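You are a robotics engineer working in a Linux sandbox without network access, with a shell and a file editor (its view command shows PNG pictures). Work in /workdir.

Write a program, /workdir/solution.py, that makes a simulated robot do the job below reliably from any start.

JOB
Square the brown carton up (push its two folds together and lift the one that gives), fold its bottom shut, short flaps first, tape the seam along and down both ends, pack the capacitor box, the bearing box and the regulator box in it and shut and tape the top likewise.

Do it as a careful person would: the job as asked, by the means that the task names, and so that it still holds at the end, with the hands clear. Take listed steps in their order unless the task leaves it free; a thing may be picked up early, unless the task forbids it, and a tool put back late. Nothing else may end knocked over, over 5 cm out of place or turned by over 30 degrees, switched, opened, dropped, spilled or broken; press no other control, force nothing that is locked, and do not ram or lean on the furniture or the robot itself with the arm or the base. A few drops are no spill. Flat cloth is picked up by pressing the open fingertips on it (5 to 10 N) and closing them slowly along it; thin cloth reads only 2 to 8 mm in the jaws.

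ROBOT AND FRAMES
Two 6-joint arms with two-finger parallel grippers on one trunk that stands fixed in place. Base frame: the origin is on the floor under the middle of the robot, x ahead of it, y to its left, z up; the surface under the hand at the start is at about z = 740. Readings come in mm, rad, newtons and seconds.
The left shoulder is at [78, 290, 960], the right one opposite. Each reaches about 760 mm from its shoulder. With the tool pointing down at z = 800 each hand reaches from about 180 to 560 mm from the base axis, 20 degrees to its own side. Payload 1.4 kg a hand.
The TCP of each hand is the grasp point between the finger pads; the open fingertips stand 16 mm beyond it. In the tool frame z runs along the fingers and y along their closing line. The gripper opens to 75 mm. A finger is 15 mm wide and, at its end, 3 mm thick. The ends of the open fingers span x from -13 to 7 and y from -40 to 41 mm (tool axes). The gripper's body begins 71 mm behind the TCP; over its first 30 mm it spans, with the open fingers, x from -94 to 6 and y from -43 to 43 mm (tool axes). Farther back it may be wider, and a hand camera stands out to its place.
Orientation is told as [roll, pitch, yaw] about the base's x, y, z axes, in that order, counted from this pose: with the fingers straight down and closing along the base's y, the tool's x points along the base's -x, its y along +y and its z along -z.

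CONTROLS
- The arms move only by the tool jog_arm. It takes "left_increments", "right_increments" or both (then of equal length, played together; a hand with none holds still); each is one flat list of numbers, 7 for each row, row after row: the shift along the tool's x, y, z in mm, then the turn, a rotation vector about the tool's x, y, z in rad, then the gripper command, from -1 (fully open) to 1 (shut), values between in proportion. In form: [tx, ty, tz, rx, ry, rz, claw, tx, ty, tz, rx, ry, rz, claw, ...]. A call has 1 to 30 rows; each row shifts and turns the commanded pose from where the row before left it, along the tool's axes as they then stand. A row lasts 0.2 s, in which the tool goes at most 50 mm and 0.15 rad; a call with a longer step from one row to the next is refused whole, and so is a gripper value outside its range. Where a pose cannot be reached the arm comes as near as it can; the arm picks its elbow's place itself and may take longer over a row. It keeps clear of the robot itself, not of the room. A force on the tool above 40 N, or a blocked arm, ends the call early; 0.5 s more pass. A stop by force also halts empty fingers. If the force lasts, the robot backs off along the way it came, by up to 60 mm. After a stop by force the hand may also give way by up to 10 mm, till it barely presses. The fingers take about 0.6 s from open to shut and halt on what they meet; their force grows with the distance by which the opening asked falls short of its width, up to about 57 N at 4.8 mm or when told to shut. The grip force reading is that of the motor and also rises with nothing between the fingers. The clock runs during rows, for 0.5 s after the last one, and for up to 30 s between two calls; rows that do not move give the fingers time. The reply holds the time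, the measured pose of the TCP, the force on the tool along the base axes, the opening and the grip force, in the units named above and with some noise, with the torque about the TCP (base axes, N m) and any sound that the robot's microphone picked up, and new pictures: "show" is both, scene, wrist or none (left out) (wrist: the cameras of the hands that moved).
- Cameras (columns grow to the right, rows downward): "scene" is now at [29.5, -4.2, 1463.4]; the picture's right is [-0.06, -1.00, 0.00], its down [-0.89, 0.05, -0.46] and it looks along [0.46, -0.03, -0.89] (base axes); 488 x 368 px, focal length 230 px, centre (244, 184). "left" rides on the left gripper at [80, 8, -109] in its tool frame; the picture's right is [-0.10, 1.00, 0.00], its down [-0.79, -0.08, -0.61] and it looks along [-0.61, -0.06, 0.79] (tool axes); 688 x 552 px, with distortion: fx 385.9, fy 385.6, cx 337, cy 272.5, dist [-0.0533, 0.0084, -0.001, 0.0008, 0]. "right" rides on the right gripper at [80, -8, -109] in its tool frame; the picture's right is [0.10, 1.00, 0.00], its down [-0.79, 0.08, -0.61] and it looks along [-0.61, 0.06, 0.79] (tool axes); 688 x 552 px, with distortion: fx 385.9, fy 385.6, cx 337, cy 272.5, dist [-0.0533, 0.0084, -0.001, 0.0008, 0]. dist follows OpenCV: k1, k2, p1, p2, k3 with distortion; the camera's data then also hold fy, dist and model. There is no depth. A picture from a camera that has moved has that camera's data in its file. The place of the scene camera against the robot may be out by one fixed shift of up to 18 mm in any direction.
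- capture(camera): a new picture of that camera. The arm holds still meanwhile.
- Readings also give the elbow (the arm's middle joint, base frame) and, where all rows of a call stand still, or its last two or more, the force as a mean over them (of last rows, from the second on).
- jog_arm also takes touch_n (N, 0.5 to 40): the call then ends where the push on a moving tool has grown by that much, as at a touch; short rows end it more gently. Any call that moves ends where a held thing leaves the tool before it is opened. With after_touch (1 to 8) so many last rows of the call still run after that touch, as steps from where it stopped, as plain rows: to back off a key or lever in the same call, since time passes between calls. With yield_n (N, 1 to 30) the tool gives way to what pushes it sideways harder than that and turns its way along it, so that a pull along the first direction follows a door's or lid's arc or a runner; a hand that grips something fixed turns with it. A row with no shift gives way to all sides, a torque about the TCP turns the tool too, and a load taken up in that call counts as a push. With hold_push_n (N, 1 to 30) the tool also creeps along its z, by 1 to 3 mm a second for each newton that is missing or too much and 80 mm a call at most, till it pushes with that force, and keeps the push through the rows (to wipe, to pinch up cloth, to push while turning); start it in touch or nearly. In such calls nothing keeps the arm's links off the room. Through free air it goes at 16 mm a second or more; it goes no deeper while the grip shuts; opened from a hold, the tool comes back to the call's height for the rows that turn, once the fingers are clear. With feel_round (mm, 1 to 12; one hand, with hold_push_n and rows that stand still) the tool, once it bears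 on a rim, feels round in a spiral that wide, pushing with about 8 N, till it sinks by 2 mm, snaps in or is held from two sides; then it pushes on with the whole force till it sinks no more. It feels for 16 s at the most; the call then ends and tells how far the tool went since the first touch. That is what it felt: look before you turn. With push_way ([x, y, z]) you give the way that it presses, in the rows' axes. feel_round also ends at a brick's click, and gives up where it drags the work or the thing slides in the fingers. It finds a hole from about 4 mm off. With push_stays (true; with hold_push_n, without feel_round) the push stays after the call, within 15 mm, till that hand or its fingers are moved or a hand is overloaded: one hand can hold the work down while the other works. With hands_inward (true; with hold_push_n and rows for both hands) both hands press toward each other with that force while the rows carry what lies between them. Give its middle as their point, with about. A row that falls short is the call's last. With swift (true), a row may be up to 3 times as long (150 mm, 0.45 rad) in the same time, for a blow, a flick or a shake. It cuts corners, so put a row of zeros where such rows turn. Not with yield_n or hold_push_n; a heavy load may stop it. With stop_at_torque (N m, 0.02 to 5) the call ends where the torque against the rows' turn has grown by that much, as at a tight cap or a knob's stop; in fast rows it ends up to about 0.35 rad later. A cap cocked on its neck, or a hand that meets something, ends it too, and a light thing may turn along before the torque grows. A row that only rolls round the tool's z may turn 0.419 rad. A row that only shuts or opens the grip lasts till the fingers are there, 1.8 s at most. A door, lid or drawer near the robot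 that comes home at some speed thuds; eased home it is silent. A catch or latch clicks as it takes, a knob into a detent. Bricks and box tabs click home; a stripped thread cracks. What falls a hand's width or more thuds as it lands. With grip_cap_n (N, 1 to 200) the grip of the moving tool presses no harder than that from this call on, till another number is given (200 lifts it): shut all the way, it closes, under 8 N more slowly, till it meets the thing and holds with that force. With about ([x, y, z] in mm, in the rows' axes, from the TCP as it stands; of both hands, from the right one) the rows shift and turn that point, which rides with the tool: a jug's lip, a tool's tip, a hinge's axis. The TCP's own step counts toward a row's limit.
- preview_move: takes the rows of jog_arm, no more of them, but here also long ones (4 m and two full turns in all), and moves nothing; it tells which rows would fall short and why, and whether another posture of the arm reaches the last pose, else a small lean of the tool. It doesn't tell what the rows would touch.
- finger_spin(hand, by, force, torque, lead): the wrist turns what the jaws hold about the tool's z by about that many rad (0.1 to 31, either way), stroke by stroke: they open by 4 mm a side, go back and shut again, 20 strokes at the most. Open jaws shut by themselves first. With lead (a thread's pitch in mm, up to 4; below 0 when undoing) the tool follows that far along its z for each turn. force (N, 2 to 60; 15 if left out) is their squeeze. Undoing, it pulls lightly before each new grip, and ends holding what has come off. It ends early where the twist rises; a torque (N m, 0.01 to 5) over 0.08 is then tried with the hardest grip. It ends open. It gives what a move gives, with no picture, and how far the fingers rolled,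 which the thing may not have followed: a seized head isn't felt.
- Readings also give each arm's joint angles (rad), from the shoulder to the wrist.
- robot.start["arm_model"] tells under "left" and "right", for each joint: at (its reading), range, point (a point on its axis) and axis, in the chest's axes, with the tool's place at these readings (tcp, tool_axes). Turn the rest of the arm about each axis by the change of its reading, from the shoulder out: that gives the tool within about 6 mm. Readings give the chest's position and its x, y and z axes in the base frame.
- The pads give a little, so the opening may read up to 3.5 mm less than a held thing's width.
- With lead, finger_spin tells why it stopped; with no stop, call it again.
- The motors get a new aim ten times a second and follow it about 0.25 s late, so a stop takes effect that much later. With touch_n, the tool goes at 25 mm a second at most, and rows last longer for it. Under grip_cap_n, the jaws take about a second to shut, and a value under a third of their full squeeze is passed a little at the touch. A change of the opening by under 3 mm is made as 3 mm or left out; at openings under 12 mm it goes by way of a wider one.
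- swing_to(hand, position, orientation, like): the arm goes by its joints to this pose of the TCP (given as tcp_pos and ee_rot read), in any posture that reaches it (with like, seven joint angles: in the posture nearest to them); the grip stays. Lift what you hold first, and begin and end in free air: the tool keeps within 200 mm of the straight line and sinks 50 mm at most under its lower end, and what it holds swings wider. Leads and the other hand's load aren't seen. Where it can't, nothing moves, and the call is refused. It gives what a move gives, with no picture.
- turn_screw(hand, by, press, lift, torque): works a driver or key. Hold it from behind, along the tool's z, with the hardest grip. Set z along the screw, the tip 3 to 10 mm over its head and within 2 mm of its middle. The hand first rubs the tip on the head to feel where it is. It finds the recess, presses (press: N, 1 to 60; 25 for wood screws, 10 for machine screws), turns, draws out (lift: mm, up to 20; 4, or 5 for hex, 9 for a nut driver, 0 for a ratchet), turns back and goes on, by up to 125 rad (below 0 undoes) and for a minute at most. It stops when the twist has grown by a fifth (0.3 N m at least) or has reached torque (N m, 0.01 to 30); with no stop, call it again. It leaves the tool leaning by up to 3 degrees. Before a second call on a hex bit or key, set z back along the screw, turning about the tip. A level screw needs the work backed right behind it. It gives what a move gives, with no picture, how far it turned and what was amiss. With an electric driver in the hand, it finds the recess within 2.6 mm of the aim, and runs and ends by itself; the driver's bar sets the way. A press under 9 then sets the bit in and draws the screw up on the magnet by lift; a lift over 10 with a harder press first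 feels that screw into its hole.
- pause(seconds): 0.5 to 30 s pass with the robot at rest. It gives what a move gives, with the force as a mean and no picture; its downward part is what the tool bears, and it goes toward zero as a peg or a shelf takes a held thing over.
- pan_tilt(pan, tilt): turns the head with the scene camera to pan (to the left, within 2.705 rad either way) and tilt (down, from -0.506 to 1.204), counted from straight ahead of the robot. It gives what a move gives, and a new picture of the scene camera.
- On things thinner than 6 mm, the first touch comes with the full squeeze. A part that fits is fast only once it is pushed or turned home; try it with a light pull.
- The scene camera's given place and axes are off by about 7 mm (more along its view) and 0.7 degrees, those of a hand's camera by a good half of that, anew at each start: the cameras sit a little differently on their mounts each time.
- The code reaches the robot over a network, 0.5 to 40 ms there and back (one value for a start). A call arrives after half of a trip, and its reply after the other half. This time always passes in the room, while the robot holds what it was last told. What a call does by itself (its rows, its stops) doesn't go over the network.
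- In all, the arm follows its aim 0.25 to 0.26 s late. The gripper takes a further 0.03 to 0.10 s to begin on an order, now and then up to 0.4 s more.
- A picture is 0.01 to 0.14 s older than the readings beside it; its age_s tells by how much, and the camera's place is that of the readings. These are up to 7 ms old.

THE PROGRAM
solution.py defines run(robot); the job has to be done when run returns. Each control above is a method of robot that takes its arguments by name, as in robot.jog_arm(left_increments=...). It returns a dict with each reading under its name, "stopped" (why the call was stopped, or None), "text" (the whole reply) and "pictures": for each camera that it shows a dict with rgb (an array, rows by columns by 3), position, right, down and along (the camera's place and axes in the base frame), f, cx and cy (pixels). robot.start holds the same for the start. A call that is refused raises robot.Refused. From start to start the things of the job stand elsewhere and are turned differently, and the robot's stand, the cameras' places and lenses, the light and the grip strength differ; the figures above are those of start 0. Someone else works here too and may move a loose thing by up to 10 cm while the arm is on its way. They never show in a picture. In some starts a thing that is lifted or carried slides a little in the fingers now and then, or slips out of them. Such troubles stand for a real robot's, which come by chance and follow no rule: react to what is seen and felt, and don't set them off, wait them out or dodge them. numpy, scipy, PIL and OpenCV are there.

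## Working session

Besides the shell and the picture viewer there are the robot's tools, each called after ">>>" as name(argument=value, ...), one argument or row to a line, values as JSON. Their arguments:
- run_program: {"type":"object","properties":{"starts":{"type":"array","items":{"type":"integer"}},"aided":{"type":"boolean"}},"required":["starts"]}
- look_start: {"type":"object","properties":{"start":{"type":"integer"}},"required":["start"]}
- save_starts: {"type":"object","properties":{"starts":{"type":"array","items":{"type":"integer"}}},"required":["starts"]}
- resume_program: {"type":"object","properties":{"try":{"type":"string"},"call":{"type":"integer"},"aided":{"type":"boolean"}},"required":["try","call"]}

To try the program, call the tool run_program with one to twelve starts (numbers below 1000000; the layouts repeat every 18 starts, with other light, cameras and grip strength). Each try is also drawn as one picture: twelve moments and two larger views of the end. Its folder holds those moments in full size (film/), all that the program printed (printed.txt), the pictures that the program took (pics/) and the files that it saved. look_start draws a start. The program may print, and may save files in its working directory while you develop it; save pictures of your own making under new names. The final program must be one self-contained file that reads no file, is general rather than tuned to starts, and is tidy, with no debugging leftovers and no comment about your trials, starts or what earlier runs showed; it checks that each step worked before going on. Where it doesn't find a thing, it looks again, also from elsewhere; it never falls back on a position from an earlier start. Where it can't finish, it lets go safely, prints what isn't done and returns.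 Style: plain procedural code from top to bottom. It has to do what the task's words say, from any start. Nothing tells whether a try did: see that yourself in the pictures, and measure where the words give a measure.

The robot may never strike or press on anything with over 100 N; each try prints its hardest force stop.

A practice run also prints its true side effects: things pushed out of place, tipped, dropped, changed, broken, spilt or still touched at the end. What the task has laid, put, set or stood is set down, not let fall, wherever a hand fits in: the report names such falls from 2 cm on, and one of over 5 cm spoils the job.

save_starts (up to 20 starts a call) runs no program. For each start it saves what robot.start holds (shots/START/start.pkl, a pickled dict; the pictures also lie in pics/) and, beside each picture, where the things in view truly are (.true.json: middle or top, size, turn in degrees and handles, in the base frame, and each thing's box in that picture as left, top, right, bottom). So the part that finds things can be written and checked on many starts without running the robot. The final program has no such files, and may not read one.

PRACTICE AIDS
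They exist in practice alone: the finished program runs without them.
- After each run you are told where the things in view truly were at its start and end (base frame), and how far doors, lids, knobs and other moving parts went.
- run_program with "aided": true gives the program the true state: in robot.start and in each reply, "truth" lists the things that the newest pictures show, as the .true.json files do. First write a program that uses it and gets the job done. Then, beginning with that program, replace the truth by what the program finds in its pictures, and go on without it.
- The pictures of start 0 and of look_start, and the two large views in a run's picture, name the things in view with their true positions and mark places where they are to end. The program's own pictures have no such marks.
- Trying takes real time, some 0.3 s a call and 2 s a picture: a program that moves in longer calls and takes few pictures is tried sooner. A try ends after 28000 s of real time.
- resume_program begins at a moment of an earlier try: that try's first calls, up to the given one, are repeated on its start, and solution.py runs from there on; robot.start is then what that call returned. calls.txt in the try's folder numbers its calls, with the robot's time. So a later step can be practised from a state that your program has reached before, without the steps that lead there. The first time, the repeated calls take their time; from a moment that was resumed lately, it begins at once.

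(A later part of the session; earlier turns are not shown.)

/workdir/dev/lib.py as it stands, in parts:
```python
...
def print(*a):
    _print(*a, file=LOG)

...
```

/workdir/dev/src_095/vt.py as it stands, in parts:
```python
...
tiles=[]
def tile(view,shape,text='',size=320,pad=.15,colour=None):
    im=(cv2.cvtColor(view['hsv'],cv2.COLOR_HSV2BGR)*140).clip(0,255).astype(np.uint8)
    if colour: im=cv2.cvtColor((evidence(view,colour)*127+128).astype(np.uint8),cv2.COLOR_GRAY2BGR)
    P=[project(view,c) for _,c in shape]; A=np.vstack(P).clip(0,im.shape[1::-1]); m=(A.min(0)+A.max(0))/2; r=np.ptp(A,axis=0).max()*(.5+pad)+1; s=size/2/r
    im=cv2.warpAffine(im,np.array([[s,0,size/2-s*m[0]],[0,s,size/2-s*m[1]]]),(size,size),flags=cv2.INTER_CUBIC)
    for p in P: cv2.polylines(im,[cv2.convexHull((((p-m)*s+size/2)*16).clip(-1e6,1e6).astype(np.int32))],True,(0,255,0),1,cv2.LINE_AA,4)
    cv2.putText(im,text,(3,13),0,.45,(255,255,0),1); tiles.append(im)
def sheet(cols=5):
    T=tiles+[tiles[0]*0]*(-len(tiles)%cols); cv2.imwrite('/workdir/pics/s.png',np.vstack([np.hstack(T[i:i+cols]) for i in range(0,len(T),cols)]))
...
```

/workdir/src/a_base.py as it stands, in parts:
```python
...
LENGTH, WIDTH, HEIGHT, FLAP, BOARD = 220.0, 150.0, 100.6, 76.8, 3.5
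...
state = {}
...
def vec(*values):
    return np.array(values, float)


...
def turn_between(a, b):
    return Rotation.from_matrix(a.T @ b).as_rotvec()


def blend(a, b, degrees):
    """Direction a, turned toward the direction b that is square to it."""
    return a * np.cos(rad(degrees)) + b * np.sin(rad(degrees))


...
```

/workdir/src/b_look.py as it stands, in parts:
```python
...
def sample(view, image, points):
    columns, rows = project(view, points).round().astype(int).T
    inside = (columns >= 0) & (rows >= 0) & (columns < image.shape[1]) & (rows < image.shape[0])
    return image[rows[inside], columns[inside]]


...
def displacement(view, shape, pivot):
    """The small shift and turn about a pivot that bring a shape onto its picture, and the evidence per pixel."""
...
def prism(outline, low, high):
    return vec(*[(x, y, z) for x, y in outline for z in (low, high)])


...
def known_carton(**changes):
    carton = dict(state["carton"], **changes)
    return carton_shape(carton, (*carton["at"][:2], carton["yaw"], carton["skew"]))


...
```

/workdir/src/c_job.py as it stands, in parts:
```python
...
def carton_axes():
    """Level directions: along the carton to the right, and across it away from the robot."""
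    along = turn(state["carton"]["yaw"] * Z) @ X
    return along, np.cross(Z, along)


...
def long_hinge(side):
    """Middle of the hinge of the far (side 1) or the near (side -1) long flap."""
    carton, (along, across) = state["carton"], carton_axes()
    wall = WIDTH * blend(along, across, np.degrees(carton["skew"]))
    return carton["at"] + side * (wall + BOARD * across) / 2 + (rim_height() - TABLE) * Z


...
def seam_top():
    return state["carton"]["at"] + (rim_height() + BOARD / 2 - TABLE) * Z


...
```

```bash
cd /workdir/src; sed -n 1,135p b_look.py; sed -n 150,191p b_look.py; sed -n 286,346p b_look.py
```

```text
# ---------------------------------------------------------------- pictures

def view_of(camera, picture):
    """A picture without distortion or colour cast, its camera's corrected pose, and what the arms hide in it."""
    zoom = 2 if camera == "scene" else 1
    K = vec((picture["f"], 0, picture["cx"]), (0, picture.get("fy", picture["f"]), picture["cy"]), Z)
    rgb = cv2.undistort(picture["rgb"], K, vec(*picture.get("dist", [0] * 5)))
    rgb = cv2.GaussianBlur(cv2.resize(rgb.astype(np.float32), None, fx=zoom, fy=zoom), (0, 0), 0.8)
    shift, twist = state["mounts"].get(camera, np.zeros((2, 3)))
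    R = np.column_stack([picture["right"], picture["down"], picture["along"]])
    view = {"place": picture["position"] + R @ shift, "axes": R @ turn(twist), "f": zoom * K[0, 0],
            "centre": zoom * (K[:2, 2] + 0.5) - 0.5, "hidden": np.zeros(rgb.shape[:2], np.uint8),
            "glare": rgb.max(2) > 240, "evidence": {}}
    for hand in SIDE:
        spheres = arm_spheres(hand, solve_arm(hand, pose_of(hand))[0], gap_of(hand))
        depths = (spheres[:, :3] - view["place"]) @ view["axes"][:, 2]
        for spot, radius, depth in zip(project(view, spheres[:, :3]), spheres[:, 3] + 4 * zoom, depths):
            if depth > radius + 45:
                cv2.circle(view["hidden"], spot.astype(int), int(view["f"] * radius / depth), 1, -1)
    cv2.fillConvexPoly(view["hidden"], project(view, SHOULDER_PLATE).astype(np.int32), int(camera == "scene"))
    if camera not in state["white"]:
        seen = sample(view, rgb, state["bare table"])[sample(view, view["hidden"], state["bare table"]) == 0]
        require(len(seen) > 8, f"the {camera} camera does not see the table")
        for _ in range(2):
            seen = seen[np.argsort(np.ptp(seen / np.median(seen, axis=0), axis=1))[:len(seen) * 2 // 3]]
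        state["white"][camera] = np.median(seen, axis=0)
    view["rgb"] = rgb / state["white"][camera]
    view["hsv"] = cv2.cvtColor(view["rgb"], cv2.COLOR_RGB2HSV)
    return view


def look(camera, swing=0.0):
    if camera == "scene" and swing != state["head"]:
        ask("pan_tilt", pan=swing - 0.15, tilt=1.0)
        state["head"] = swing
    return view_of(camera, ask("capture", camera=camera)["pictures"][camera])


def project(view, points):
    local = (points - view["place"]) @ view["axes"]
    return view["centre"] + view["f"] * local[..., :2] / np.maximum(local[..., 2:], 20)


def point_at(view, pixel, height):
    ray = view["axes"] @ (*(pixel - view["centre"]) / view["f"], 1)
    return view["place"] + ray * (height - view["place"][2]) / min(ray[2], -0.01)


def sample(view, image, points):
    columns, rows = project(view, points).round().astype(int).T
    inside = (columns >= 0) & (rows >= 0) & (columns < image.shape[1]) & (rows < image.shape[0])
    return image[rows[inside], columns[inside]]


def likeness(view, colour):
    """How well each pixel matches a colour, from 0 to 1."""
    hue, saturation, value = cv2.split(view["hsv"])
    middle, spread, least = COLOURS[colour]
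    return (np.clip((spread - abs(wrapped(hue - middle, 360))) / 6 + 0.5, 0, 1)
            * np.clip((saturation - least) / 0.14 + 0.5, 0, 1) * (value > 0.12))


def evidence(view, colour):
    """For each pixel: 1 for the colour, -1 for background, and near 0 for what may be in front of it."""
    if colour not in view["evidence"]:
        match = likeness(view, colour)
        _, saturation, value = cv2.split(view["hsv"])
        unclear = view["hidden"] | (value < 0.2) | (view["glare"] & (value > 1.15) & (colour in BOXES))
        against = np.where(unclear, 0.05, np.where(saturation > 0.33, 0.5, 1))

        # What is seen nearly level may stand beyond the table, and counts less.
        rays = (np.dstack(np.indices(match.shape)[::-1]) - view["centre"]) / view["f"]
        trust = np.where(rays @ view["axes"][2, :2] + view["axes"][2, 2] > -0.35, 0.3, 1)
        view["evidence"][colour] = (match * trust - (1 - match) * against).astype(np.float32)
    return view["evidence"][colour]


def agreement(view, shape):
    """Draws a shape, a list of convex parts as (colour, corners) from back to front: evidence for it, and its area."""
    outlines = [project(view, corners) for _, corners in shape]
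    spots, size = np.vstack(outlines), view["hidden"].shape[::-1]
    low, high = (np.clip(limit, 0, size).astype(int) for limit in (spots.min(0), spots.max(0) + 2))
    if (high <= low).any():
        return 0.0, 1
    canvas = np.zeros((high - low)[::-1], np.uint8)
    colours = [None] + list({colour for colour, _ in shape if colour})
    for (colour, _), outline in zip(shape, outlines):
        cv2.fillConvexPoly(canvas, cv2.convexHull((16 * (outline - low)).astype(np.int32)), colours.index(colour), shift=4)
    window = np.s_[low[1]:high[1], low[0]:high[0]]
    return (sum(float(np.sum(evidence(view, colour)[window], where=canvas == i)) for i, colour in enumerate(colours) if colour),
            1 + cv2.countNonZero(canvas))


def fit(view, shape_of, guess, steps, stiffness=0.0):
    """Adjusts the numbers of a shape until it covers its colours: numbers, evidence, and evidence per pixel."""
    area = agreement(view, shape_of(vec(*guess)))[1]

    def cost(change):
        return np.sum(stiffness * change ** 2) - agreement(view, shape_of(guess + change * steps))[0] / area

    change = np.zeros(len(steps))
    for size in (1, -0.5, 0.25):
        simplex = change + size * np.eye(len(steps) + 1, len(steps), -1)
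        change = minimize(cost, change, method="Nelder-Mead",
                          options={"initial_simplex": simplex, "xatol": 0.04, "fatol": 1, "maxfev": 60 * len(steps)}).x
    numbers = guess + change * steps
    total, area = agreement(view, shape_of(numbers))
    return numbers, total, total / area


def best_fit(view, kinds, steps, stiffness=0.0):
    """Fits each (label, shape function, guesses) from its best guesses: the winner's label, numbers and evidence per pixel."""
    fits = [(label, *fit(view, shape_of, guess, steps, stiffness)) for label, shape_of, guesses in kinds
            for guess in sorted(guesses, key=lambda guess: -agreement(view, shape_of(vec(*guess)))[0])[:2]]
    label, numbers, _, share = max(fits, key=lambda result: result[2], default=(None, None, 0, 0))
    return label, numbers, share


def displacement(view, shape, pivot):
    """The small shift and turn about a pivot that bring a shape onto its picture, and the evidence per pixel."""
    def moved(numbers):
        return [(colour, pivot + numbers[:3] + (corners - pivot) @ turn(numbers[3:]).T) for colour, corners in shape]

    numbers, _, share = fit(view, moved, np.zeros(6), (7, 7, 7, 0.1, 0.1, 0.1), 0.006)
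    return numbers[:3], turn(numbers[3:]), share


def inside_table(place):
    """How far a place is from the table's edge; below 0 it is off the table."""
    return cv2.pointPolygonTest(state["table"], (float(place[0]), float(place[1])), True)


def patches(view, colour, height, least):
def prism(outline, low, high):
    return vec(*[(x, y, z) for x, y in outline for z in (low, high)])


def disc(x, y, radius):
    return [(x + radius * np.cos(angle), y + radius * np.sin(angle)) for angle in np.arange(20) * np.pi / 10]


def box_shape(name, size, numbers):
    x, y, yaw, floor = numbers
    corners = prism(itertools.product((-size[0] / 2, size[0] / 2), (-size[1] / 2, size[1] / 2)), 0, size[2])
    return [(name, corners @ turn(yaw * Z).T + (x, y, floor))]


def fingertip_shape(pose, numbers):
    outlines = {"unchanged": ((-16, 6), (16, 6), (18, -42), (-52, -42)), "changed": ((-9, -4), (6, -4), (8, -42), (-39, -42))}
    return [(colour, pose[0] + (outline + numbers) @ pose[1][:, ::2].T) for colour, outline in outlines.items()]


def carton_shape(carton, numbers):
    x, y, yaw, skew = numbers
    along, across, _ = turn(yaw * Z).T
    lying = carton["stance"] == "lying"
    up, side = (-across, Z) if lying else (Z, across)
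    slant, normal = np.cos(skew) * along + np.sin(skew) * side, np.sin(skew) * along - np.cos(skew) * side
    length, width = (LENGTH / 2 + BOARD * np.sin(skew)) * along, (WIDTH / 2 + BOARD * np.sin(skew)) * slant
    depth = (HEIGHT + (BOARD / 2 if carton["floor"] else FLAP)) * up
    rim = vec(x, y, TABLE) + (width + HEIGHT / 2 * up + 2 * BOARD * np.cos(skew) ** 2 * Z if lying else depth)
    shape = [("card", rim - depth + vec(length + width, length - width, width - length, -length - width))] * carton["floor"]
    for name, hinge, half, inward in (("near", rim - width, length, side), ("far", rim + width, length, -side),
                                      ("left", rim - length, width, normal), ("right", rim + length, width, -normal)):
        for reach in (-depth, FLAP * blend(up, inward, carton["flaps"][name])):
            shape.append(("card", hinge + vec(half, -half, reach + half, reach - half)))
    return shape


def known_carton(**changes):
    carton = dict(state["carton"], **changes)
    return carton_shape(carton, (*carton["at"][:2], carton["yaw"], carton["skew"]))


# Colour, corners, and a point that ranks the part from back to front.
    note("share", name, share) if share < 0.5 else None
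    return (vec(*numbers[:2], TABLE), numbers[2], size) if share > 0.25 else None


def carton_in(view, **changes):
    """The carton's place, direction and skew."""
    carton, kinds = dict(state["carton"], **changes), []
    for skew in {carton["skew"], max(carton["skew"], rad(70))}:
        middle = np.vstack([corners for _, corners in carton_shape(carton, (0, 0, 0, skew))]).mean(0)
        guesses = [(*(place - turn(yaw * Z) @ middle)[:2], yaw, skew) for place in patches(view, "card", middle[2], 12000)
                   for yaw in carton["yaw"] + rad(np.arange(-45, 46, 15))]
        if "at" in carton:
            guesses.append((*carton["at"][:2], carton["yaw"], skew))
        kinds.append((None, partial(carton_shape, carton), guesses))
    _, numbers, share = best_fit(view, kinds, (12, 12, 0.08, 0.1), (0, 0, 0, 0.001))
    return dict(at=vec(*numbers[:2], TABLE), yaw=numbers[2], skew=numbers[3]) if share > 0.3 else None


def gun_in(view):
    """Place and axes of the gun, on whichever side it rests. The tape on the carton does not count."""
    for _, corners in known_carton():
        cv2.fillConvexPoly(evidence(view, "tape"), cv2.convexHull(project(view, corners).astype(np.int32)), -0.1)
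    kinds = []
    for lie in GUN_LIES:
        handle = resting_gun(lie, (0, 0, 0))[0] + lie @ GUN_HANDLE
        guesses = [(*(place - turn(yaw * Z) @ handle)[:2], yaw) for place in patches(view, "red", handle[2], 900)
                   for yaw in rad(np.arange(-180, 180, 10))]
        kinds.append((lie, partial(resting_gun_shape, view, lie), guesses))
    lie, numbers, share = best_fit(view, kinds, (8, 8, 0.1))
    return resting_gun(lie, numbers) if share > 0.14 else None


def look_at_carton():
    state["carton"].update(search("carton", carton_in))


def confirm_carton():
    """With the hands close by, makes sure that the carton is still where it was seen."""
    view = look("scene")
    seen = carton_in(view)
    require(seen, "the carton was moved")
    (here, area), (there, _) = agreement(view, known_carton()), agreement(view, known_carton(**seen))
    require(np.linalg.norm(seen["at"] - state["carton"]["at"]) < 16 or there - here < 0.05 * area, "the carton was moved")


def offset_in(view, hand, thing, shape, limit, pivot=0 * Z):
    """The shift at the fingertips and the turn by which the camera of a hand sees a thing off its expected place.

    What the picture leaves open is put down to a turn about the pivot, which is counted from the fingertips.
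    """
    shift, twist, share = displacement(view, shape, pose_of(hand)[0] + pivot)
    shift = shift + pivot - twist @ pivot
    note("offset", thing, hand, shift.round(), np.degrees(turn_between(np.eye(3), twist)).round(), share)
    require(share > (0.2 if hand in state["holding"] else 0.4) and np.linalg.norm(shift) < limit, f"the {thing} was moved")
    return shift, twist


def carton_offset(hand, pivot=0 * Z):
    return offset_in(look(hand), hand, "carton", known_carton(), 35, pivot)
```

```bash
cd /workdir/src; sed -n 375,436p c_job.py; sed -n 556,795p c_job.py; sed -n 884,975p c_job.py
```

```text
            if abs(state["carton"]["skew"] - np.pi / 2) > rad(13):
                flaps.update(left=0.0, right=10.0)
    require(min(flaps["left"], flaps["right"]) > 77, "a short flap does not stay folded")


def flap_pinch(side, depth, radius, angle):
    """The left hand at the left end of a long flap that is bent by an angle."""
    along, across = carton_axes()
    up = blend(Z, -side * across, angle)
    swing = turn(max(rad(-88) - state["carton"]["yaw"], 0) * Z)
    return long_hinge(side) + (depth - LENGTH / 2) * along + radius * up, swing @ axes(along - 0.35 * up, -up)


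def roll_long_flap(side, depth, radius):
    """Slides the carton by the pinched flap and rolls that over its hinge, or back up where it does not go down."""
    carton, pinch = state["carton"], partial(flap_pinch, side, depth, radius)
    state["holding"].add("left")
    carton.update(FAR_CREASE_SITE if side > 0 else TAPE_SITE)
    along = carton_axes()[0]
    carton["at"] = carton["at"] + max(PINCH_DEPTH - depth, 0) * along
    move({"left": [pinch(2)]}, step=20, spin=0.08)
    move({"left": [loaded("left", pinch(angle), -7 * Z, long_hinge(side) - 30 * along, side * min(angle / 40, 0.35) * along)
                   for angle in (3, 3, 10, 20, 35, 50, 65, 82)]}, step=10, spin=0.1)
    note("rolled", np.degrees(turn_between(pinch(82)[1], pose_of("left")[1])))
    if np.linalg.norm(turn_between(pinch(82)[1], pose_of("left")[1])) > rad(10):
        move({"left": [pinch(angle) for angle in (50, 25, 0, -15, 0)]}, step=12)
        return 0.0
    ask("pause", seconds=6)
    move({"left": [pinch(65), pinch(43)]}, step=12)
    return 43.0


def crease_long_flap(name):
    """Pinches the left end of a long flap and folds it down, so that it stays leaning over the carton."""
    look_at_carton()
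    flaps, side = state["carton"]["flaps"], 1 if name == "far" else -1
    if flaps[name]:
        return
    if clearance(hand_spheres("left", flap_pinch(side, -30, 60, 0), 45), *TRUNK) < 25:
        rest_gun()
        slide_carton(FAR_CREASE_SITE)
    move({"left": route("left", flap_pinch(side, -40, 100, 0)) + [flap_pinch(side, -30, 60, 0)]}, opening=45)
    confirm_carton()

    # Fingers that miss the flap go deeper; those that butt on the other flap's edge take it nearer to its hinge.
    depth, radius = PINCH_DEPTH, 58
    for _ in range(3):
        move({"left": [flap_pinch(side, depth, radius, 0)]}, step=20)
        if grip("left", 0, grip_cap_n=200) < 1:
            depth += 13
        else:
            flaps[name] = roll_long_flap(side, depth, radius)
            depth, radius = depth - 6, 48
        grip("left", 30)
        if flaps[name]:
            break
    move({"left": [shifted(flap_pinch(side, -27, 60, flaps[name]), 8 * X)]})
    require(flaps[name], f"the {name} long flap did not fold")


# ---------------------------------------------------------------- the tape gun

        aims.append(shifted(aim, lift * Z))
    return [carrying_gun(shifted(pose, 50 * Z))] + aims + [gun_waiting()]


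def take_gun():
    if "right" in state["holding"]:
        return
    bring_gun(GUN_REST)
    pose = gun_grasp(state["gun"][0], heading(state["gun"][1]))
    move({"right": route("right", shifted(pose, 100 * Z)) + [shifted(pose, 70 * Z)]}, opening=60)
    pose = shifted(pose, gun_offset())
    move({"right": [shifted(pose, 55 * Z), pose]}, step=20)
    settle("right", pose)
    take_hold("right", "tape gun's handle", 23)
    state["gun in hand"] = GUN_GRASP
    note("gun held")
    move({"right": [carrying_gun(shifted(pose, 10 * Z))] + gun_rising(pose)}, step=30)


def rest_gun():
    if "right" in state["holding"]:
        pose = gun_grasp(*GUN_REST)
        state["gun in hand"] = GUN_GRASP
        move({"right": gun_rising(pose)[::-1]}, step=30)
        move({"right": [carrying_gun(shifted(pose, 20 * Z)), pose]}, step=12)
        grip("right", 60)
        del state["gun in hand"]
        move({"right": [shifted(pose, 100 * Z)]})
        step_aside("right")
    bring_gun(GUN_REST)


def return_gun():
    bring_gun(state["gun home"])


# ---------------------------------------------------------------- taping

def seam_top():
    return state["carton"]["at"] + (rim_height() + BOARD / 2 - TABLE) * Z


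def roller_at():
    """Where the readings put the roller: along the seam, across it and above it."""
    (tip, R), (grasp, Q) = pose_of("right"), state["gun in hand"]
    return turn(-state["carton"]["yaw"] * Z) @ (tip + R @ Q.T @ (ROLLER - grasp) - seam_top())


def roll(*stations):
    """Runs the roller through stations: place along the seam, height over it, lean, and the push both ways.

    The roller is steered back onto the last station in those directions in which it does not bear on the carton.
    """
    along, (place, height, _, push, press) = carton_axes()[0], stations[-1]
    goal, free = vec(place, 0, height), vec(0, 0.5, not press) if push or press else np.ones(3)
    frame, heard = turn(state["carton"]["yaw"] * Z), ""
    for way in (stations, stations[-1:], stations[-1:]):
        heard += move({"right": [gun_aim(seam_top() + frame @ (state["steering"] + (place, 0, height)), along, lean,
                                         push * along - press * Z) for place, height, lean, push, press in way]}, step=10)
        error = free * (goal - roller_at())
        state["steering"] = np.clip(state["steering"] + 0.7 * error, -35, 35)
        note("roll", np.round(stations[-1]), state["steering"].round(), heard)
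        if abs(error).max() < 5:
            break
    return heard


def press_flaps():
    """Comes down astride both long flaps with the open left hand and holds them shut."""
    carton, (along, across) = state["carton"], carton_axes()
    spot = seam_top() - 40 * along
    R = above("left", (spot, axes(along - Z, -along)), 70)[1]
    move({"left": route("left", (spot - 90 * along + 100 * Z, R)) + [(spot + 70 * Z, R)]}, opening=75)
    confirm_carton()
    shift, twist = carton_offset("left")
    spot += shift - shift @ along * along + state["seam correction"] * across
    R = turn(turn_between(np.eye(3), twist) @ along * along) @ R

    # The jaws close as the flaps go down, so that the fingertips need not slide on them.
    for height, force, opening in ((66, 0, 75), (44, 1, 75), (38, 2.5, 62), (30, 4, 52), (18, 7, 45), (0, 18, 42)):
        move({"left": [loaded("left", (spot + height * Z, R), force * (0.1 * along - Z))]}, step=12, opening=opening)
    note("pressed", turn(-carton["yaw"] * Z) @ (pose_of("left")[0] - spot))
    spot -= carton["at"]
    carton.update(carton_in(look("scene"), flaps=SHUT) or {})

    # A finger that misses its flap wedges the hand farther to the side on which it was off.
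    error = vec(across, Z) @ (pose_of("left")[0] - carton["at"] - spot)
    state["seam correction"] = np.clip(-error[0] / 2, -8, 8) * (abs(error[0]) > 15)
    require(abs(error).max() < 15, "the long flaps did not shut")


def sight_gun():
    """Measures how the gun sits in the fingers."""
    view, (tip, R) = look("scene"), pose_of("right")
    G = R @ state["gun in hand"][1].T
    shift, twist, share = displacement(view, gun_shape(view, tip - G @ GUN_GRASP[0], G), tip)
    require(share > 0.25, "the tape gun is not seen in the hand")
    G = twist @ G
    state["gun in hand"] = GUN_GRASP[0] - G.T @ shift, G.T @ R
    note("sighted", share)


def sight_roller():
    """Measures where the roller is on the half-taped seam, and moves the carton's place to match."""
    view, carton, (tip, R), (grasp, Q) = look("scene"), state["carton"], pose_of("right"), state["gun in hand"]
    top = seam_top()[2]
    strip = prism(itertools.product((-60, LENGTH / 2 + BOARD), (-24, 24)), top, top)

    def shape(numbers):
        x, y, yaw = numbers[:3]
        G = turn(numbers[5:]) @ R @ Q.T
        return (carton_shape(carton, (x, y, yaw, carton["skew"])) + [("tape", strip @ turn(yaw * Z).T + (x, y, 0))]
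                + gun_shape(view, vec(*numbers[3:5], top + 12) - G @ ROLLER, G))

    guess = vec(*carton["at"][:2], carton["yaw"], *(tip + R @ Q.T @ (ROLLER - grasp))[:2], 0, 0, 0)
    numbers = fit(view, shape, guess, (7, 7, 0.04, 7, 7, 0.06, 0.06, 0.06), 0.0005)[0]
    seen = vec(*numbers[3:5] - numbers[:2], 0) @ turn(numbers[2] * Z)
    note("sighted", "roller", seen[:2].round(), roller_at()[:2].round())
    carton["at"] = carton["at"] + np.clip(roller_at() - seen, -20, 20)[:2] @ carton_axes()


def feel_far_wall():
    """Corrects the carton's place by the roller that bears on its far end wall."""
    error = roller_at()[0] - 121
    require(abs(error) < 30, "the far end wall was missed")
    state["carton"]["at"] = state["carton"]["at"] + error * carton_axes()[0]


def start_tape():
    """Sticks the tape low on the far end wall and rolls it up and onto the seam."""
    (along, _), top = carton_axes(), seam_top()
    move({"right": [gun_waiting(top[2] - TABLE), gun_aim(top + 160 * along + 5 * Z, along, -8)]})
    sight_gun()
    state["steering"] = np.zeros(3)
    roll((155, -58, -10, 0, 0))
    first = roll((135, -58, -10, 0, 0), (120, -58, -10, -3.5, 0))
    feel_far_wall()
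    first += roll((121, -58, -10, -6, 0), (121, -50, -10, -6, 0), (121, -40, -10, -6, 0))
    feel_far_wall()
    heard = roll((121, -30, -9, -6, 0), (121, -20, -7, -6, 0), (121, -18, -6, -2, 0))

    # The roller climbs in small steps till it slips in over the corner, and then dabs its way over the flaps' ends.
    for height in range(-12, 31, 6):
        heard += roll((117 - height / 3, height, -4, -1.8, 0))
        if roller_at()[0] < 100:
            break
    require(roller_at()[0] < 100, "a long flap stands up")
    require("rip" in first + heard, "the tape did not take")
    level = roller_at()[2]
    for place in (99, 86):
        heard += roll((place, level + 2, -3, 0, 0), (place, level - 3, -3, 0, 6))
    level = roller_at()[2]
    heard += roll((70, level, -1, -1, 7))
    require(roller_at()[0] < 95, "the roller caught on the carton's edge")
    heard += roll((50, level, 0, -1, 8), (35, level, 0, -1, 10))
    state["carton"]["flaps"].update(SHUT)
    return heard


def hold_down(place, offset):
    """Sets the shut left fingers on the carton, at a place along the seam and an offset beyond it."""
    along, across = carton_axes()
    hold = (seam_top() + place * along + offset * across,
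            axes(blend(blend(along, -across, 47), -Z, 25), -Z) @ turn(rad(-70) * Z))
    now = pose_of("left")
    move({"left": [now, shifted(now, 30 * Z - 20 * along)]})
    move({"left": route("left", shifted(hold, 25 * Z))}, opening=0)
    move({"left": [hold, loaded("left", hold, -13 * Z)]}, step=15)


def finish_tape():
    """Rolls on along the seam, leans the blade clear, feels for the near edge and rolls down the wall."""
    level, heard = roller_at()[2] + 3, ""
    for place, lean, pull in ((0, 4, -1), (-30, 9, -1), (-52, 14, -0.5), (-58, 28, 0), (-63, 41, 0), (-68, 54, 0)):
        heard += roll((place, level, lean, pull, 7))
    sight_roller()
    start, _, level = roller_at()
    for place in np.arange(start - 8, -170, -8):
        heard += roll((place, level, 54, 0, 7))
        if roller_at()[2] < level - 11:
            break
    wall = roller_at()[0] + 3
    require(-175 < wall < -95, "the near end wall was missed")
    heard += roll((wall - 2, level - 16, 57, 0, 0), (wall - 2, level - 29, 60, 0, 0))
    hold_down(-40, 12)
    for depth, push in ((29, 3), (31, 7), (44, 7)):
        heard += roll((roller_at()[0] + 2, level - depth, 60, push, 0))
    roll((roller_at()[0] + 2, level - 58, 60, 7, 0))
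    return heard


def cut_tape():
    """Tips the blade against the wall."""
    wall, _, height = roller_at()
    cut = any("snap" in roll((wall, height - (60 - lean) / 3, lean, 4, 0)) for lean in (44, 36, 28, 20, 12))
    roll((wall - 35, -45, 25, 0, 0), (wall - 35, 50, 25, 0, 0))
    return cut


def tape_shown():
    """The share of the seam and of the near end's upper part on which the head camera sees tape."""
    view, (along, across), top = look("scene"), carton_axes(), seam_top()
    line = vec(*[top + place * along for place in range(-100, 101, 20)],
               *[top - (LENGTH / 2 + BOARD) * along - depth * Z for depth in (15, 30)])
    tape, card = (sample(view, view["hsv"][..., 1], line - offset * across) for offset in (0, 50))
    note("tape", (100 * (tape - card)).round())
    return np.mean(tape - card > 0.1)


def withdraw_gun():
    (along, _), top = carton_axes(), seam_top()
    if roller_at()[1] > -100:
        move({"right": [gun_aim(top + max(roller_at()[0], 0) * along + 60 * Z, along, 10), gun_waiting(top[2] + 60 - TABLE)]})
    move({"right": [gun_waiting()]})
    restore_aim("right")


def tape_seam():
    """Holds the long flaps shut and runs the tape up the far end, along the seam and down the near end."""
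    look_at_carton()
    if not carton_near(TAPE_SITE, 25):
        step_aside("left")
        rest_gun()
        slide_carton(TAPE_SITE)
    take_gun()
    press_flaps()
    heard = start_tape()
    hold_down(-65, 55)
    heard += finish_tape()
    cut = cut_tape()
    withdraw_gun()
    now = pose_of("left")
    move({"left": [now, shifted(now, 50 * Z - 30 * carton_axes()[0])]})
    step_aside("left")
    look_at_carton()
    require(tape_shown() == 1 and cut and "snap" not in heard, "the tape does not run from end to end")


# ---------------------------------------------------------------- turning over and packing

# ---------------------------------------------------------------- the job

def shutting(side):
    return [(f"fold the short flaps of the {side}", fold_short_flaps),
            (f"take the tape gun for the {side}", take_gun),
            (f"fold the far long flap of the {side}", crease_long_flap, "far"),
            (f"fold the near long flap of the {side}", crease_long_flap, "near"),
            (f"tape the {side}", tape_seam),
            (f"lay the tape gun down after the {side}", rest_gun),
            (f"slide the carton back after the {side}", slide_carton, TURNING_SITE)]


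STEPS = [("find the things", survey),
         ("clear the work place", clear_work_place),
         ("square the carton up", square_up),
         ("stand the carton bottom up", stand_up, "inverted", WORK_PLACE - 110 * Y, -np.pi / 2),
         *shutting("bottom"),
         ("lay the carton on its side", lay_on_side),
         ("stand the carton upright", stand_up, "upright", WORK_PLACE, PACK_YAW),
         *((f"pack the {name}", pack_box, name) for name in PACKING_SIDE),
         *shutting("top"),
         ("put the tape gun back", return_gun)]


def let_go():
    """Takes the load off the arms and draws them clear. A box is set down; the tape gun stays in the hand."""
    for hand, thing in (("right", "gun in hand"), ("left", "box in hand")):
        if gap_of(hand) < 1 or thing not in state:
            state.pop(thing, None)
            state["holding"].discard(hand)
    if "right" in state["holding"]:
        move({"right": [carrying_gun(shifted(pose_of("right"), height * Z)) for height in (0, 50)]})
        withdraw_gun()
    free = {hand: pose_of(hand) for hand in ("right", "left") if hand not in state["holding"]}
    move(together(free))
    for hand, pose in free.items():
        grip(hand, min(75, gap_of(hand) + 12), grip_cap_n=200)
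        back = shifted(pose, -30 * pose[1][:, 2])
        move({hand: [clear_above(hand, back if clearance(hand_spheres(hand, back, 75), *TRUNK) > 30 else pose, 50)]})
        grip(hand, 75)
        step_aside(hand)
    if "left" in state["holding"]:
        move({"left": [clear_above("left", pose_of("left"), 50)]})
        stock_box()
        step_aside("left")


def attempt(step, *arguments):
    """Tries a step up to four times, and lets go before each new try."""
    for left in reversed(range(4)):
        try:
            return step(*arguments)
        except RuntimeError as trouble:  # noted
            note("!!", trouble)
            if not left:
                raise
            if step is not let_go:
                attempt(let_go)


def begin(robot):
    state.clear()
    state.update(robot=robot, reading={name: value for name, value in robot.start.items() if name != "pictures"})
    state.update(aim={hand: pose_of(hand) for hand in SIDE}, opening={hand: 75.0 for hand in SIDE}, holding=set(), astray=set())
    state.update({"head": None, "mounts": {}, "white": {}, "packed": [], "maybe fallen": set(), "seam correction": 0})
    state["bare table"] = vec(*itertools.product(range(280, 570, 10), range(-620, 330, 10), [TABLE]))
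    state["carton"] = dict(stance="lying", yaw=-np.pi / 2, skew=rad(2), floor=False, flaps=dict.fromkeys(SHUT, 0.0))
```

```bash
cd /workdir/src; cat /tmp/c1.py; echo ------; cat /tmp/v2.py; echo -----; cat /tmp/v1.py; echo ----; cat /tmp/a3.py; echo; cat vt.py; ls -la /tmp/press.pkl; sed -n 1,58p a_base.py | tail -45
```

```text
exec(open('/workdir/src/vt.py').read())
import glob,pickle,copy
out=[]
for d in sorted(glob.glob('/workdir/runs/09[0-5]_*')+glob.glob('/workdir/runs/089_*')):
    run=os.path.basename(d).replace('_start','.').lstrip('0')
    if not os.path.exists(d+'/log.txt') or 'find the things' not in open(d+'/log.txt').read(): continue
    try:
      for k,c,p in pics(run,('left',)):
        f=state['carton']['flaps']
        kind='press' if f['near']==43 and f['far']==43 and pose_of('left')[0][1]<-100 else 'pack' if state['carton']['stance']=='upright' and f['left']==0 and f['right']==0 and at_carton(pose_of('left')[0],60) else None
        if kind:
            v=view_of(c,p); v.pop('rgb'); v['hsv']=v['hsv'].astype(np.float16)
            out.append(dict(kind=kind,run=run,k=k,view=v,carton=copy.deepcopy(state['carton']),pose=pose_of('left'),truth=copy.deepcopy(DEV['all']),true=true_carton(),held=state.get('box in hand'),packed=list(state['packed'])))
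    except Exception as e: print(run,e)
for kind in ('press','pack'):
    o=[x for x in out if x['kind']==kind]; pickle.dump(o,open(f'/tmp/{kind}.pkl','wb')); print(kind,len(o))
------
exec(open('/workdir/src/vt.py').read())
import pickle
D=pickle.load(open('/tmp/press.pkl','rb'))
def down(v):
    h,w=v['hidden'].shape; u,r=np.meshgrid((np.arange(w)-v['centre'][0])/v['f'],(np.arange(h)-v['centre'][1])/v['f'])
    return -(v['axes'][2,0]*u+v['axes'][2,1]*r+v['axes'][2,2])/np.sqrt(1+u*u+r*r)
def res(s,t,al,ac): 
    w=np.degrees(turn_between(np.eye(3),t)); return '%4.0f %3.0f r%4.0f'%(s@ac,s[2],w@al)
for d in D:
    v=d['view']; v['hsv']=v['hsv'].astype(np.float32); state['carton']=d['carton']; al,ac=carton_axes(); piv=d['pose'][0]
    sh=known_carton(); line=f"{d['run']:6} {d['k']:4}"
    e=evidence(v,'card').copy(); dn=down(v)
    for wgt in (1,0.3,0.1):
        v['evidence']['card']=np.where((e>0)&(dn<0.33),e*wgt,e).astype(np.float32)
        s,t,share=displacement(v,sh,piv); line+=' | '+res(s,t,al,ac)
    print(line)
    v['hsv']=None; v['evidence']={}
-----
exec(open('/workdir/src/vt.py').read())
for run,ks in (('101.83',(226,569,693)),):
  for k,c,p in pics(run,('left',)):
    if k in ks:
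        v=view_of(c,p); sh=known_carton(); piv=pose_of('left')[0]
        s,t,share=displacement(v,sh,piv)
        sh2=[(co,piv+s+(x-piv)@t.T) for co,x in sh]
        tile(v,sh2,f'{run} {k}',size=520,pad=0)
        tile(v,sh2,f'{s.round()} {np.degrees(turn_between(np.eye(3),t)).round()}',size=520,colour='card',pad=0)
tiles[:]=tiles[::2]+tiles[1::2]
sheet(3)
----
exec(open('/workdir/src/util.py').read())
a,b=map(int,sys.argv[2].split('-'))
prev=None
for k,kind,extra in states(sys.argv[1]):
    if a<=k<=b and kind=='jog_arm':
        c,C,th=true_carton()
        B = np.array([C[:, 0], np.cross(Z, C[:, 0]), Z])
        r=state['reading']; T=DEV['truth']
        fl=" ".join(sorted("".join(w[0] for w in k.split()[1::-1]) + f"={t['now']:.0f}" for k, t in T.items() if "flap" in k and abs(t['now']) > 1.5 and ('front' in k or 'back' in k)))
        p,R=pose_of('left')
        print(k,c.round(),'tilt %.0f'%np.degrees(C[2,2]),'tip',p.round(),'rel',(B@(p-c)).round(),'FL',(B@r['left_ft_force']).round(), 'gap',gap_of('left'),'roll %.0f'%np.degrees(R[2,1]),fl)

import os; 
exec(open('/workdir/src/util.py').read()); DEV['quiet']=1
def pics(run,cams=('scene',)):
    W={}
    for k,kind,extra in states(run):
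        if kind in('capture','pan_tilt'):
            for c,p in extra.items():
                if c in cams:
                    p=dict(p,rgb=cv2.imread(f'{rundir(run)}/c{k:04d}_{c}.png')[:,:,::-1].copy())
                    if int(str(run).split('.')[0])<73:
                        state['white']=W; state['mounts']=MOUNTS; state['handled']=set()
                        if 't' not in W:
                            state['bare table']=vec(*itertools.product(range(280, 570, 10), range(-620, 330, 10), [TABLE]))
                            if c=='scene': find_table(view_of(c,p)); W['t']=state['table']
                        state['table']=W.get('t')
                    if 'carton' in state:
                        state['carton'].setdefault('floor',state['carton'].get('taped',False))
                        if state['carton']['stance']=='flat': state['carton']['stance']='lying'
                    yield k,c,p
MOUNTS={}
tiles=[]
def tile(view,shape,text='',size=320,pad=.15,colour=None):
    im=(cv2.cvtColor(view['hsv'],cv2.COLOR_HSV2BGR)*140).clip(0,255).astype(np.uint8)
    if colour: im=cv2.cvtColor((evidence(view,colour)*127+128).astype(np.uint8),cv2.COLOR_GRAY2BGR)
    P=[project(view,c) for _,c in shape]; A=np.vstack(P).clip(0,im.shape[1::-1]); m=(A.min(0)+A.max(0))/2; r=np.ptp(A,axis=0).max()*(.5+pad)+1; s=size/2/r
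    im=cv2.warpAffine(im,np.array([[s,0,size/2-s*m[0]],[0,s,size/2-s*m[1]]]),(size,size),flags=cv2.INTER_CUBIC)
    for p in P: cv2.polylines(im,[cv2.convexHull((((p-m)*s+size/2)*16).clip(-1e6,1e6).astype(np.int32))],True,(0,255,0),1,cv2.LINE_AA,4)
    cv2.putText(im,text,(3,13),0,.45,(255,255,0),1); tiles.append(im)
def sheet(cols=5):
    T=tiles+[tiles[0]*0]*(-len(tiles)%cols); cv2.imwrite('/workdir/pics/s.png',np.vstack([np.hstack(T[i:i+cols]) for i in range(0,len(T),cols)]))
def mount_from_truth(run):
    MOUNTS.clear(); k,c,p=next(pics(run)); v=view_of(c,p); P=[];Q=[]
    for n in BOXES: t=DEV['all'][n]; P.append(vec(*t['centre'][:2],TABLE)); Q.append(project(v,box_in(v,n)[0]))
    t=DEV['all'].get('red tape gun')
    if t and gun_in(v): P.append(vec(*t['centre'])); Q.append(project(v,gun_in(v)[0]))
    sp=vec([9],[.008])
    def mis(u):
        s,t=sp*u.reshape(2,3); return np.r_[(project(dict(v,place=v['place']+v['axes']@s,axes=v['axes']@turn(t)),vec(*P))-Q).ravel(),u]
    MOUNTS['scene']=sp*least_squares(mis,np.zeros(6)).x.reshape(2,3)
-rw-r--r-- 1 agent agent 139996400 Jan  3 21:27 /tmp/press.pkl
X, Y, Z = np.eye(3)
rad = np.radians
TABLE = 740.0

SIDE = {"left": 1.0, "right": -1.0}
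DOWN = np.diag([-1.0, 1.0, -1.0])
AHEAD = np.array([[0.0, 0, 1], [0, 1, 0], [-1, 0, 0]])
TIP = 16 * Z
JOINT_LOW = np.array([-2.583, -1.535, 0.035, -1.535, 0.035, -2.059])
JOINT_HIGH = np.array([3.019, 2.059, 3.054, 1.535, 3.106, 2.059])
JOINT_STIFFNESS = np.array([80.0, 80, 80, 10, 10, 10])
TRUNK, AROUND_TRUNK = (870 * Z, 0, (316, 820, 23)), (800 * Z, 0, (366, 870, 100))
SHOULDER_PLATE = np.array([(165, 415, 882), (165, -415, 882), (-100, -415, 882), (-100, 415, 882)])

LENGTH, WIDTH, HEIGHT, FLAP, BOARD = 220.0, 150.0, 100.6, 76.8, 3.5
SHUT = dict.fromkeys(("near", "far", "left", "right"), 90.0)
KEPT_FOLD, LOCKING_FOLD = 0.52, 65.0
BOXES = {"capacitor box": (75, 36, 36), "regulator box": (70, 50, 45), "bearing box": (50, 40, 28)}
PACKING_SIDE = {"capacitor box": 1, "bearing box": -1, "regulator box": 0}
BOX_GRIP = 10
STOCK_EDGE = 262.0
HOLD_BACK, PUSH_RADIUS, PINCH_DEPTH = 45.0, 62.0, 19.0
WORK_PLACE = np.array([365, -20, TABLE])
TURNING_SITE = {"at": np.array([435, -70, TABLE]), "yaw": rad(-90)}
FAR_CREASE_SITE = {"at": np.array([420, -190, TABLE]), "yaw": rad(-83)}
TAPE_SITE = {"at": np.array([404, -260, TABLE]), "yaw": rad(-55)}
PACK_YAW = rad(-72)

GUN_HALF, GUN_WEIGHT = 29.0, 5.5
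GUN_REST = np.array([385, -540, TABLE + GUN_HALF]), rad(30)
GUN_ROLLING_SITE = np.array([420, -500, TABLE + GUN_HALF]), rad(-29)
ROLLER, GUN_BALANCE = np.array([141.5, -50.5, 0]), np.array([10.0, -10, -3])
GUN_HANDLE, GUN_HUB = np.array([-88.0, -17, 0]), np.array([33, 7.5, 0])
GUN_LIES = Rotation.from_euler("zx", ((0, 0), (6.4, 90), (0, 180), (-21, -90), (49, -90)), degrees=True).as_matrix()
GUN_GRASP = np.array([-42.0, -17, -20]), Rotation.from_euler("xy", (180, -20), degrees=True).as_matrix()

# Hue, its spread and the least saturation, with the table taken as white.
COLOURS = {"card": (31, 11, 0.22), "tape": (29, 10, 0.54), "red": (2, 14, 0.42), "capacitor box": (50, 11, 0.36),
           "bearing box": (218, 25, 0.28), "regulator box": (137, 35, 0.2)}
LIGHT_IN_CARTON = np.float32((1.09, 1, 0.84))

state = {}


# ---------------------------------------------------------------- geometry
```

```bash
cd /workdir/src; cat > /tmp/v3.py <<'E'
exec(open('/workdir/src/vt.py').read())
import pickle
D=pickle.load(open('/tmp/press.pkl','rb'))
print(len(D))
for d in D[::max(1,len(D)//12)][:12]:
    v=d['view']; v['hsv']=v['hsv'].astype(np.float32)
    im=(cv2.cvtColor(v['hsv'],cv2.COLOR_HSV2BGR)*150).clip(0,255).astype(np.uint8)
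    im=cv2.resize(im,(430,345)); cv2.putText(im,f"{d['run']} {d['k']}",(3,13),0,.45,(255,255,0),1); tiles.append(im)
sheet(4)
E
python3 /tmp/v3.py
```

```text
46
```

View /workdir/pics/s.png

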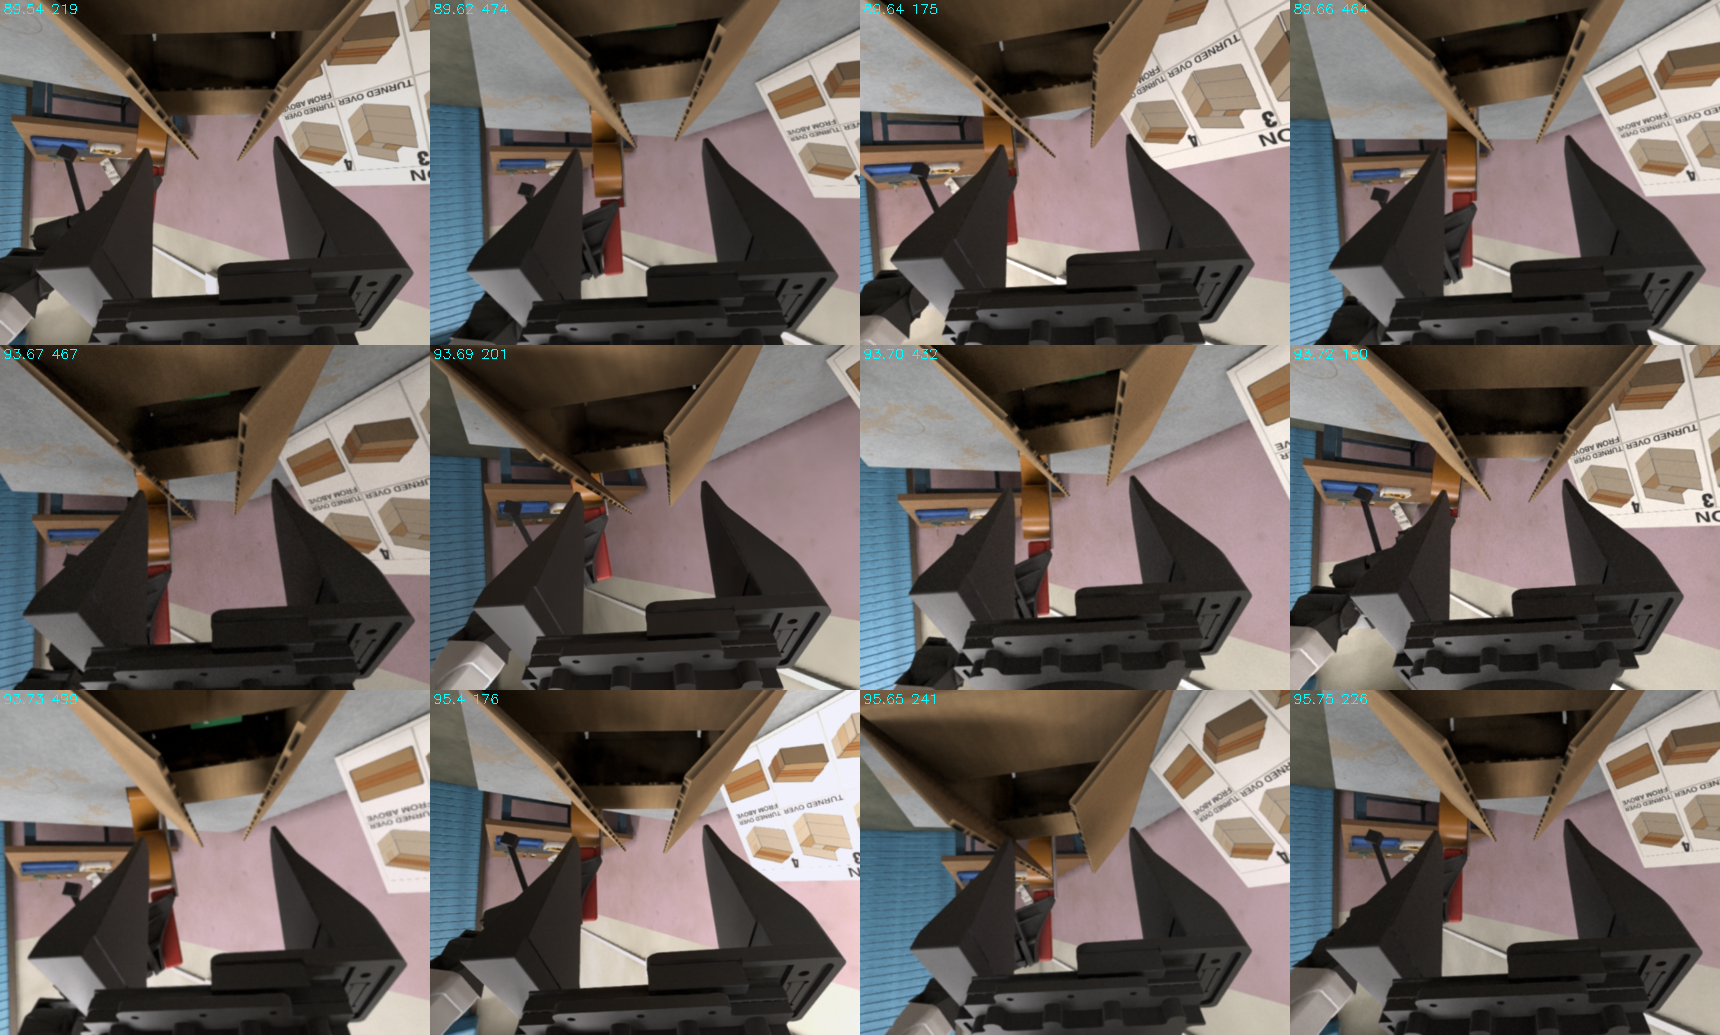

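```bash
cd /workdir/src; sed -i "s#glob.glob('/workdir/runs/089_\*')#glob.glob('/workdir/runs/089_*')+glob.glob('/workdir/runs/101_*')#" /tmp/c1.py; sed -i "s#kind='press' if f\['near'\]==43 and f\['far'\]==43 and#kind='press' if f['near']>=43 and f['far']>=43 and#" /tmp/c1.py; python3 /tmp/c1.py 2>&1 | tail -3
cat > /tmp/v4.py <<'E'
exec(open('/workdir/src/vt.py').read())
import pickle
D=pickle.load(open('/tmp/press.pkl','rb'))
def flap(side):
    along, across = carton_axes()
    return "card", long_hinge(side) + prism(((-LENGTH / 2, 0), (LENGTH / 2, 0)), 0, FLAP) @ vec(along, across, blend(Z, -side * across, 43))
def res(s,t,al,ac): 
    w=np.degrees(turn_between(np.eye(3),t)); return '%4.0f %3.0f r%4.0f y%3.0f'%(s@ac,s[2],w@al,w[2])
R=[]
for d in D:
    v=d['view']; v['hsv']=v['hsv'].astype(np.float32); state['carton']=d['carton']; al,ac=carton_axes(); piv=d['pose'][0]
    f0=state['carton']['flaps']['near']; state['carton']['flaps'].update(near=43,far=43)
    sh=known_carton(); line=f"{d['run']:6} {d['k']:4} {f0:.0f}"
    val=v['hsv'][...,2]
    m=np.clip((0.25-val)/0.1+.5,0,1)*(1-v['hidden'])
    v['evidence']['shade']=(m-(1-m)*np.where(v['hidden'],.05,np.where(v['hsv'][...,1]>.33,.5,1))).astype(np.float32)
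    gap=('shade',seam_top()+prism(itertools.product((-33,33),(-70,70)),0,0)@vec(al,ac,Z))
    sh2=sh+[gap,flap(1),flap(-1)]
    s0,t0,share=displacement(v,sh,piv); line+=' | '+res(s0,t0,al,ac)
    s,t,share=displacement(v,sh2,piv); line+=' | '+res(s,t,al,ac)+' %.2f'%share
    mv=lambda x:piv+s+(x-piv)@t.T
    line+=' gap %.2f'%np.median(sample(v,val,mv(seam_top()+prism(itertools.product((-15,0,15),(-15,0,15)),0,0)@vec(al,ac,Z))))
    tile(v,[(co,mv(x)) for co,x in sh2[-3:]],line[:14],size=400,pad=0)
    R.append((abs((s-s0)@ac),line,tiles.pop()))
    v['hsv']=None; v['evidence']={}
R.sort(key=lambda r:-r[0])
for r in R[:24]: print(r[1])
print(len(R),np.round([r[0] for r in R]))
tiles[:]=[r[2] for r in R[:12]]; sheet(4)
E
python3 /tmp/v4.py
```

```text
press 69
pack 262
101.83  569 43 |   -4  20 r -10 y  0 |  -16  21 r  -3 y  3 0.85 gap 0.10
95.78   444 43 |   -3   9 r  -7 y  1 |  -13   9 r  -2 y  5 0.87 gap 0.11
89.64   175 43 |   -2   3 r  -5 y -2 |  -11  -1 r  -3 y  3 0.77 gap 0.24
101.83  911 90 |  -11  17 r  -5 y  6 |  -19  17 r  -2 y  8 0.84 gap 0.78
101.83  693 90 |  -11  14 r  -4 y  5 |  -18  16 r  -2 y  6 0.84 gap 0.81
101.85  228 43 |   -8  11 r  -5 y  2 |  -15   8 r  -1 y  3 0.87 gap 0.17
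101.85  524 43 |   -6  13 r  -7 y -2 |  -13   9 r  -3 y  2 0.88 gap 0.12
93.71   674 43 |   -5  15 r  -4 y -0 |  -12  13 r  -0 y  2 0.85 gap 0.09
95.80   200 43 |    4  -7 r   2 y  1 |   10 -14 r  -3 y  2 0.93 gap 0.13
101.90  505 43 |   -1   5 r  -1 y -1 |   -7   4 r   3 y  1 0.90 gap 0.08
95.65   282 43 |  -10  15 r  -6 y  5 |  -15  21 r  -4 y  3 0.85 gap 0.11
95.65   241 43 |   -7  13 r  -6 y  5 |  -13  20 r  -4 y  3 0.85 gap 0.12
95.65   223 43 |   -8  15 r  -7 y  4 |  -13  20 r  -5 y  3 0.83 gap 0.09
95.78   176 43 |   -8  11 r  -3 y  2 |  -13   9 r  -3 y  5 0.83 gap 0.08
89.64   451 43 |   -5   2 r  -5 y  0 |  -10   0 r  -2 y  5 0.88 gap 0.19
93.67   204 43 |   -7  12 r  -1 y  1 |   -2   5 r  -2 y  6 0.87 gap 0.18
89.62   217 43 |    3  -3 r   2 y  1 |    8  -9 r  -2 y  2 0.90 gap 0.12
93.71   167 43 |   -6  16 r   3 y -0 |  -10  15 r  -0 y  1 0.84 gap 0.16
101.83  271 43 |   -7  14 r  -7 y  5 |  -11  19 r  -6 y  4 0.84 gap 0.12
101.83  802 90 |  -13  19 r  -4 y  6 |  -17  22 r  -3 y  9 0.82 gap 0.34
89.66   464 43 |    6  -6 r  -2 y  1 |    9  -6 r  -4 y  1 0.89 gap 0.12
95.71   168 43 |   -3  17 r   2 y -1 |   -7  10 r  -1 y  3 0.84 gap 0.17
101.87  602 43 |   -3   8 r  -4 y  2 |   -6   8 r  -2 y  3 0.85 gap 0.19
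95.80   486 43 |    6  -7 r   2 y  1 |    9  -9 r   0 y  1 0.90 gap 0.10
69 [12. 10.  9.  8.  8.  7.  7.  7.  6.  6.  6.  6.  5.  5.  4.  4.  4.  4.  4.  4.  4.  4.  3.  3.  3.  3.  3.  3.  3.  3.  3.  2.  2.  2.  2.  2.  2.  2.  2.  2.  2.  2.  1.  1.  1.  1.  1.  1.  1.
  1.  1.  1.  1.  1.  1.  1.  1.  1.  0.  0.  0.  0.  0.  0.  0.  0.  0.  0.  0.]
```

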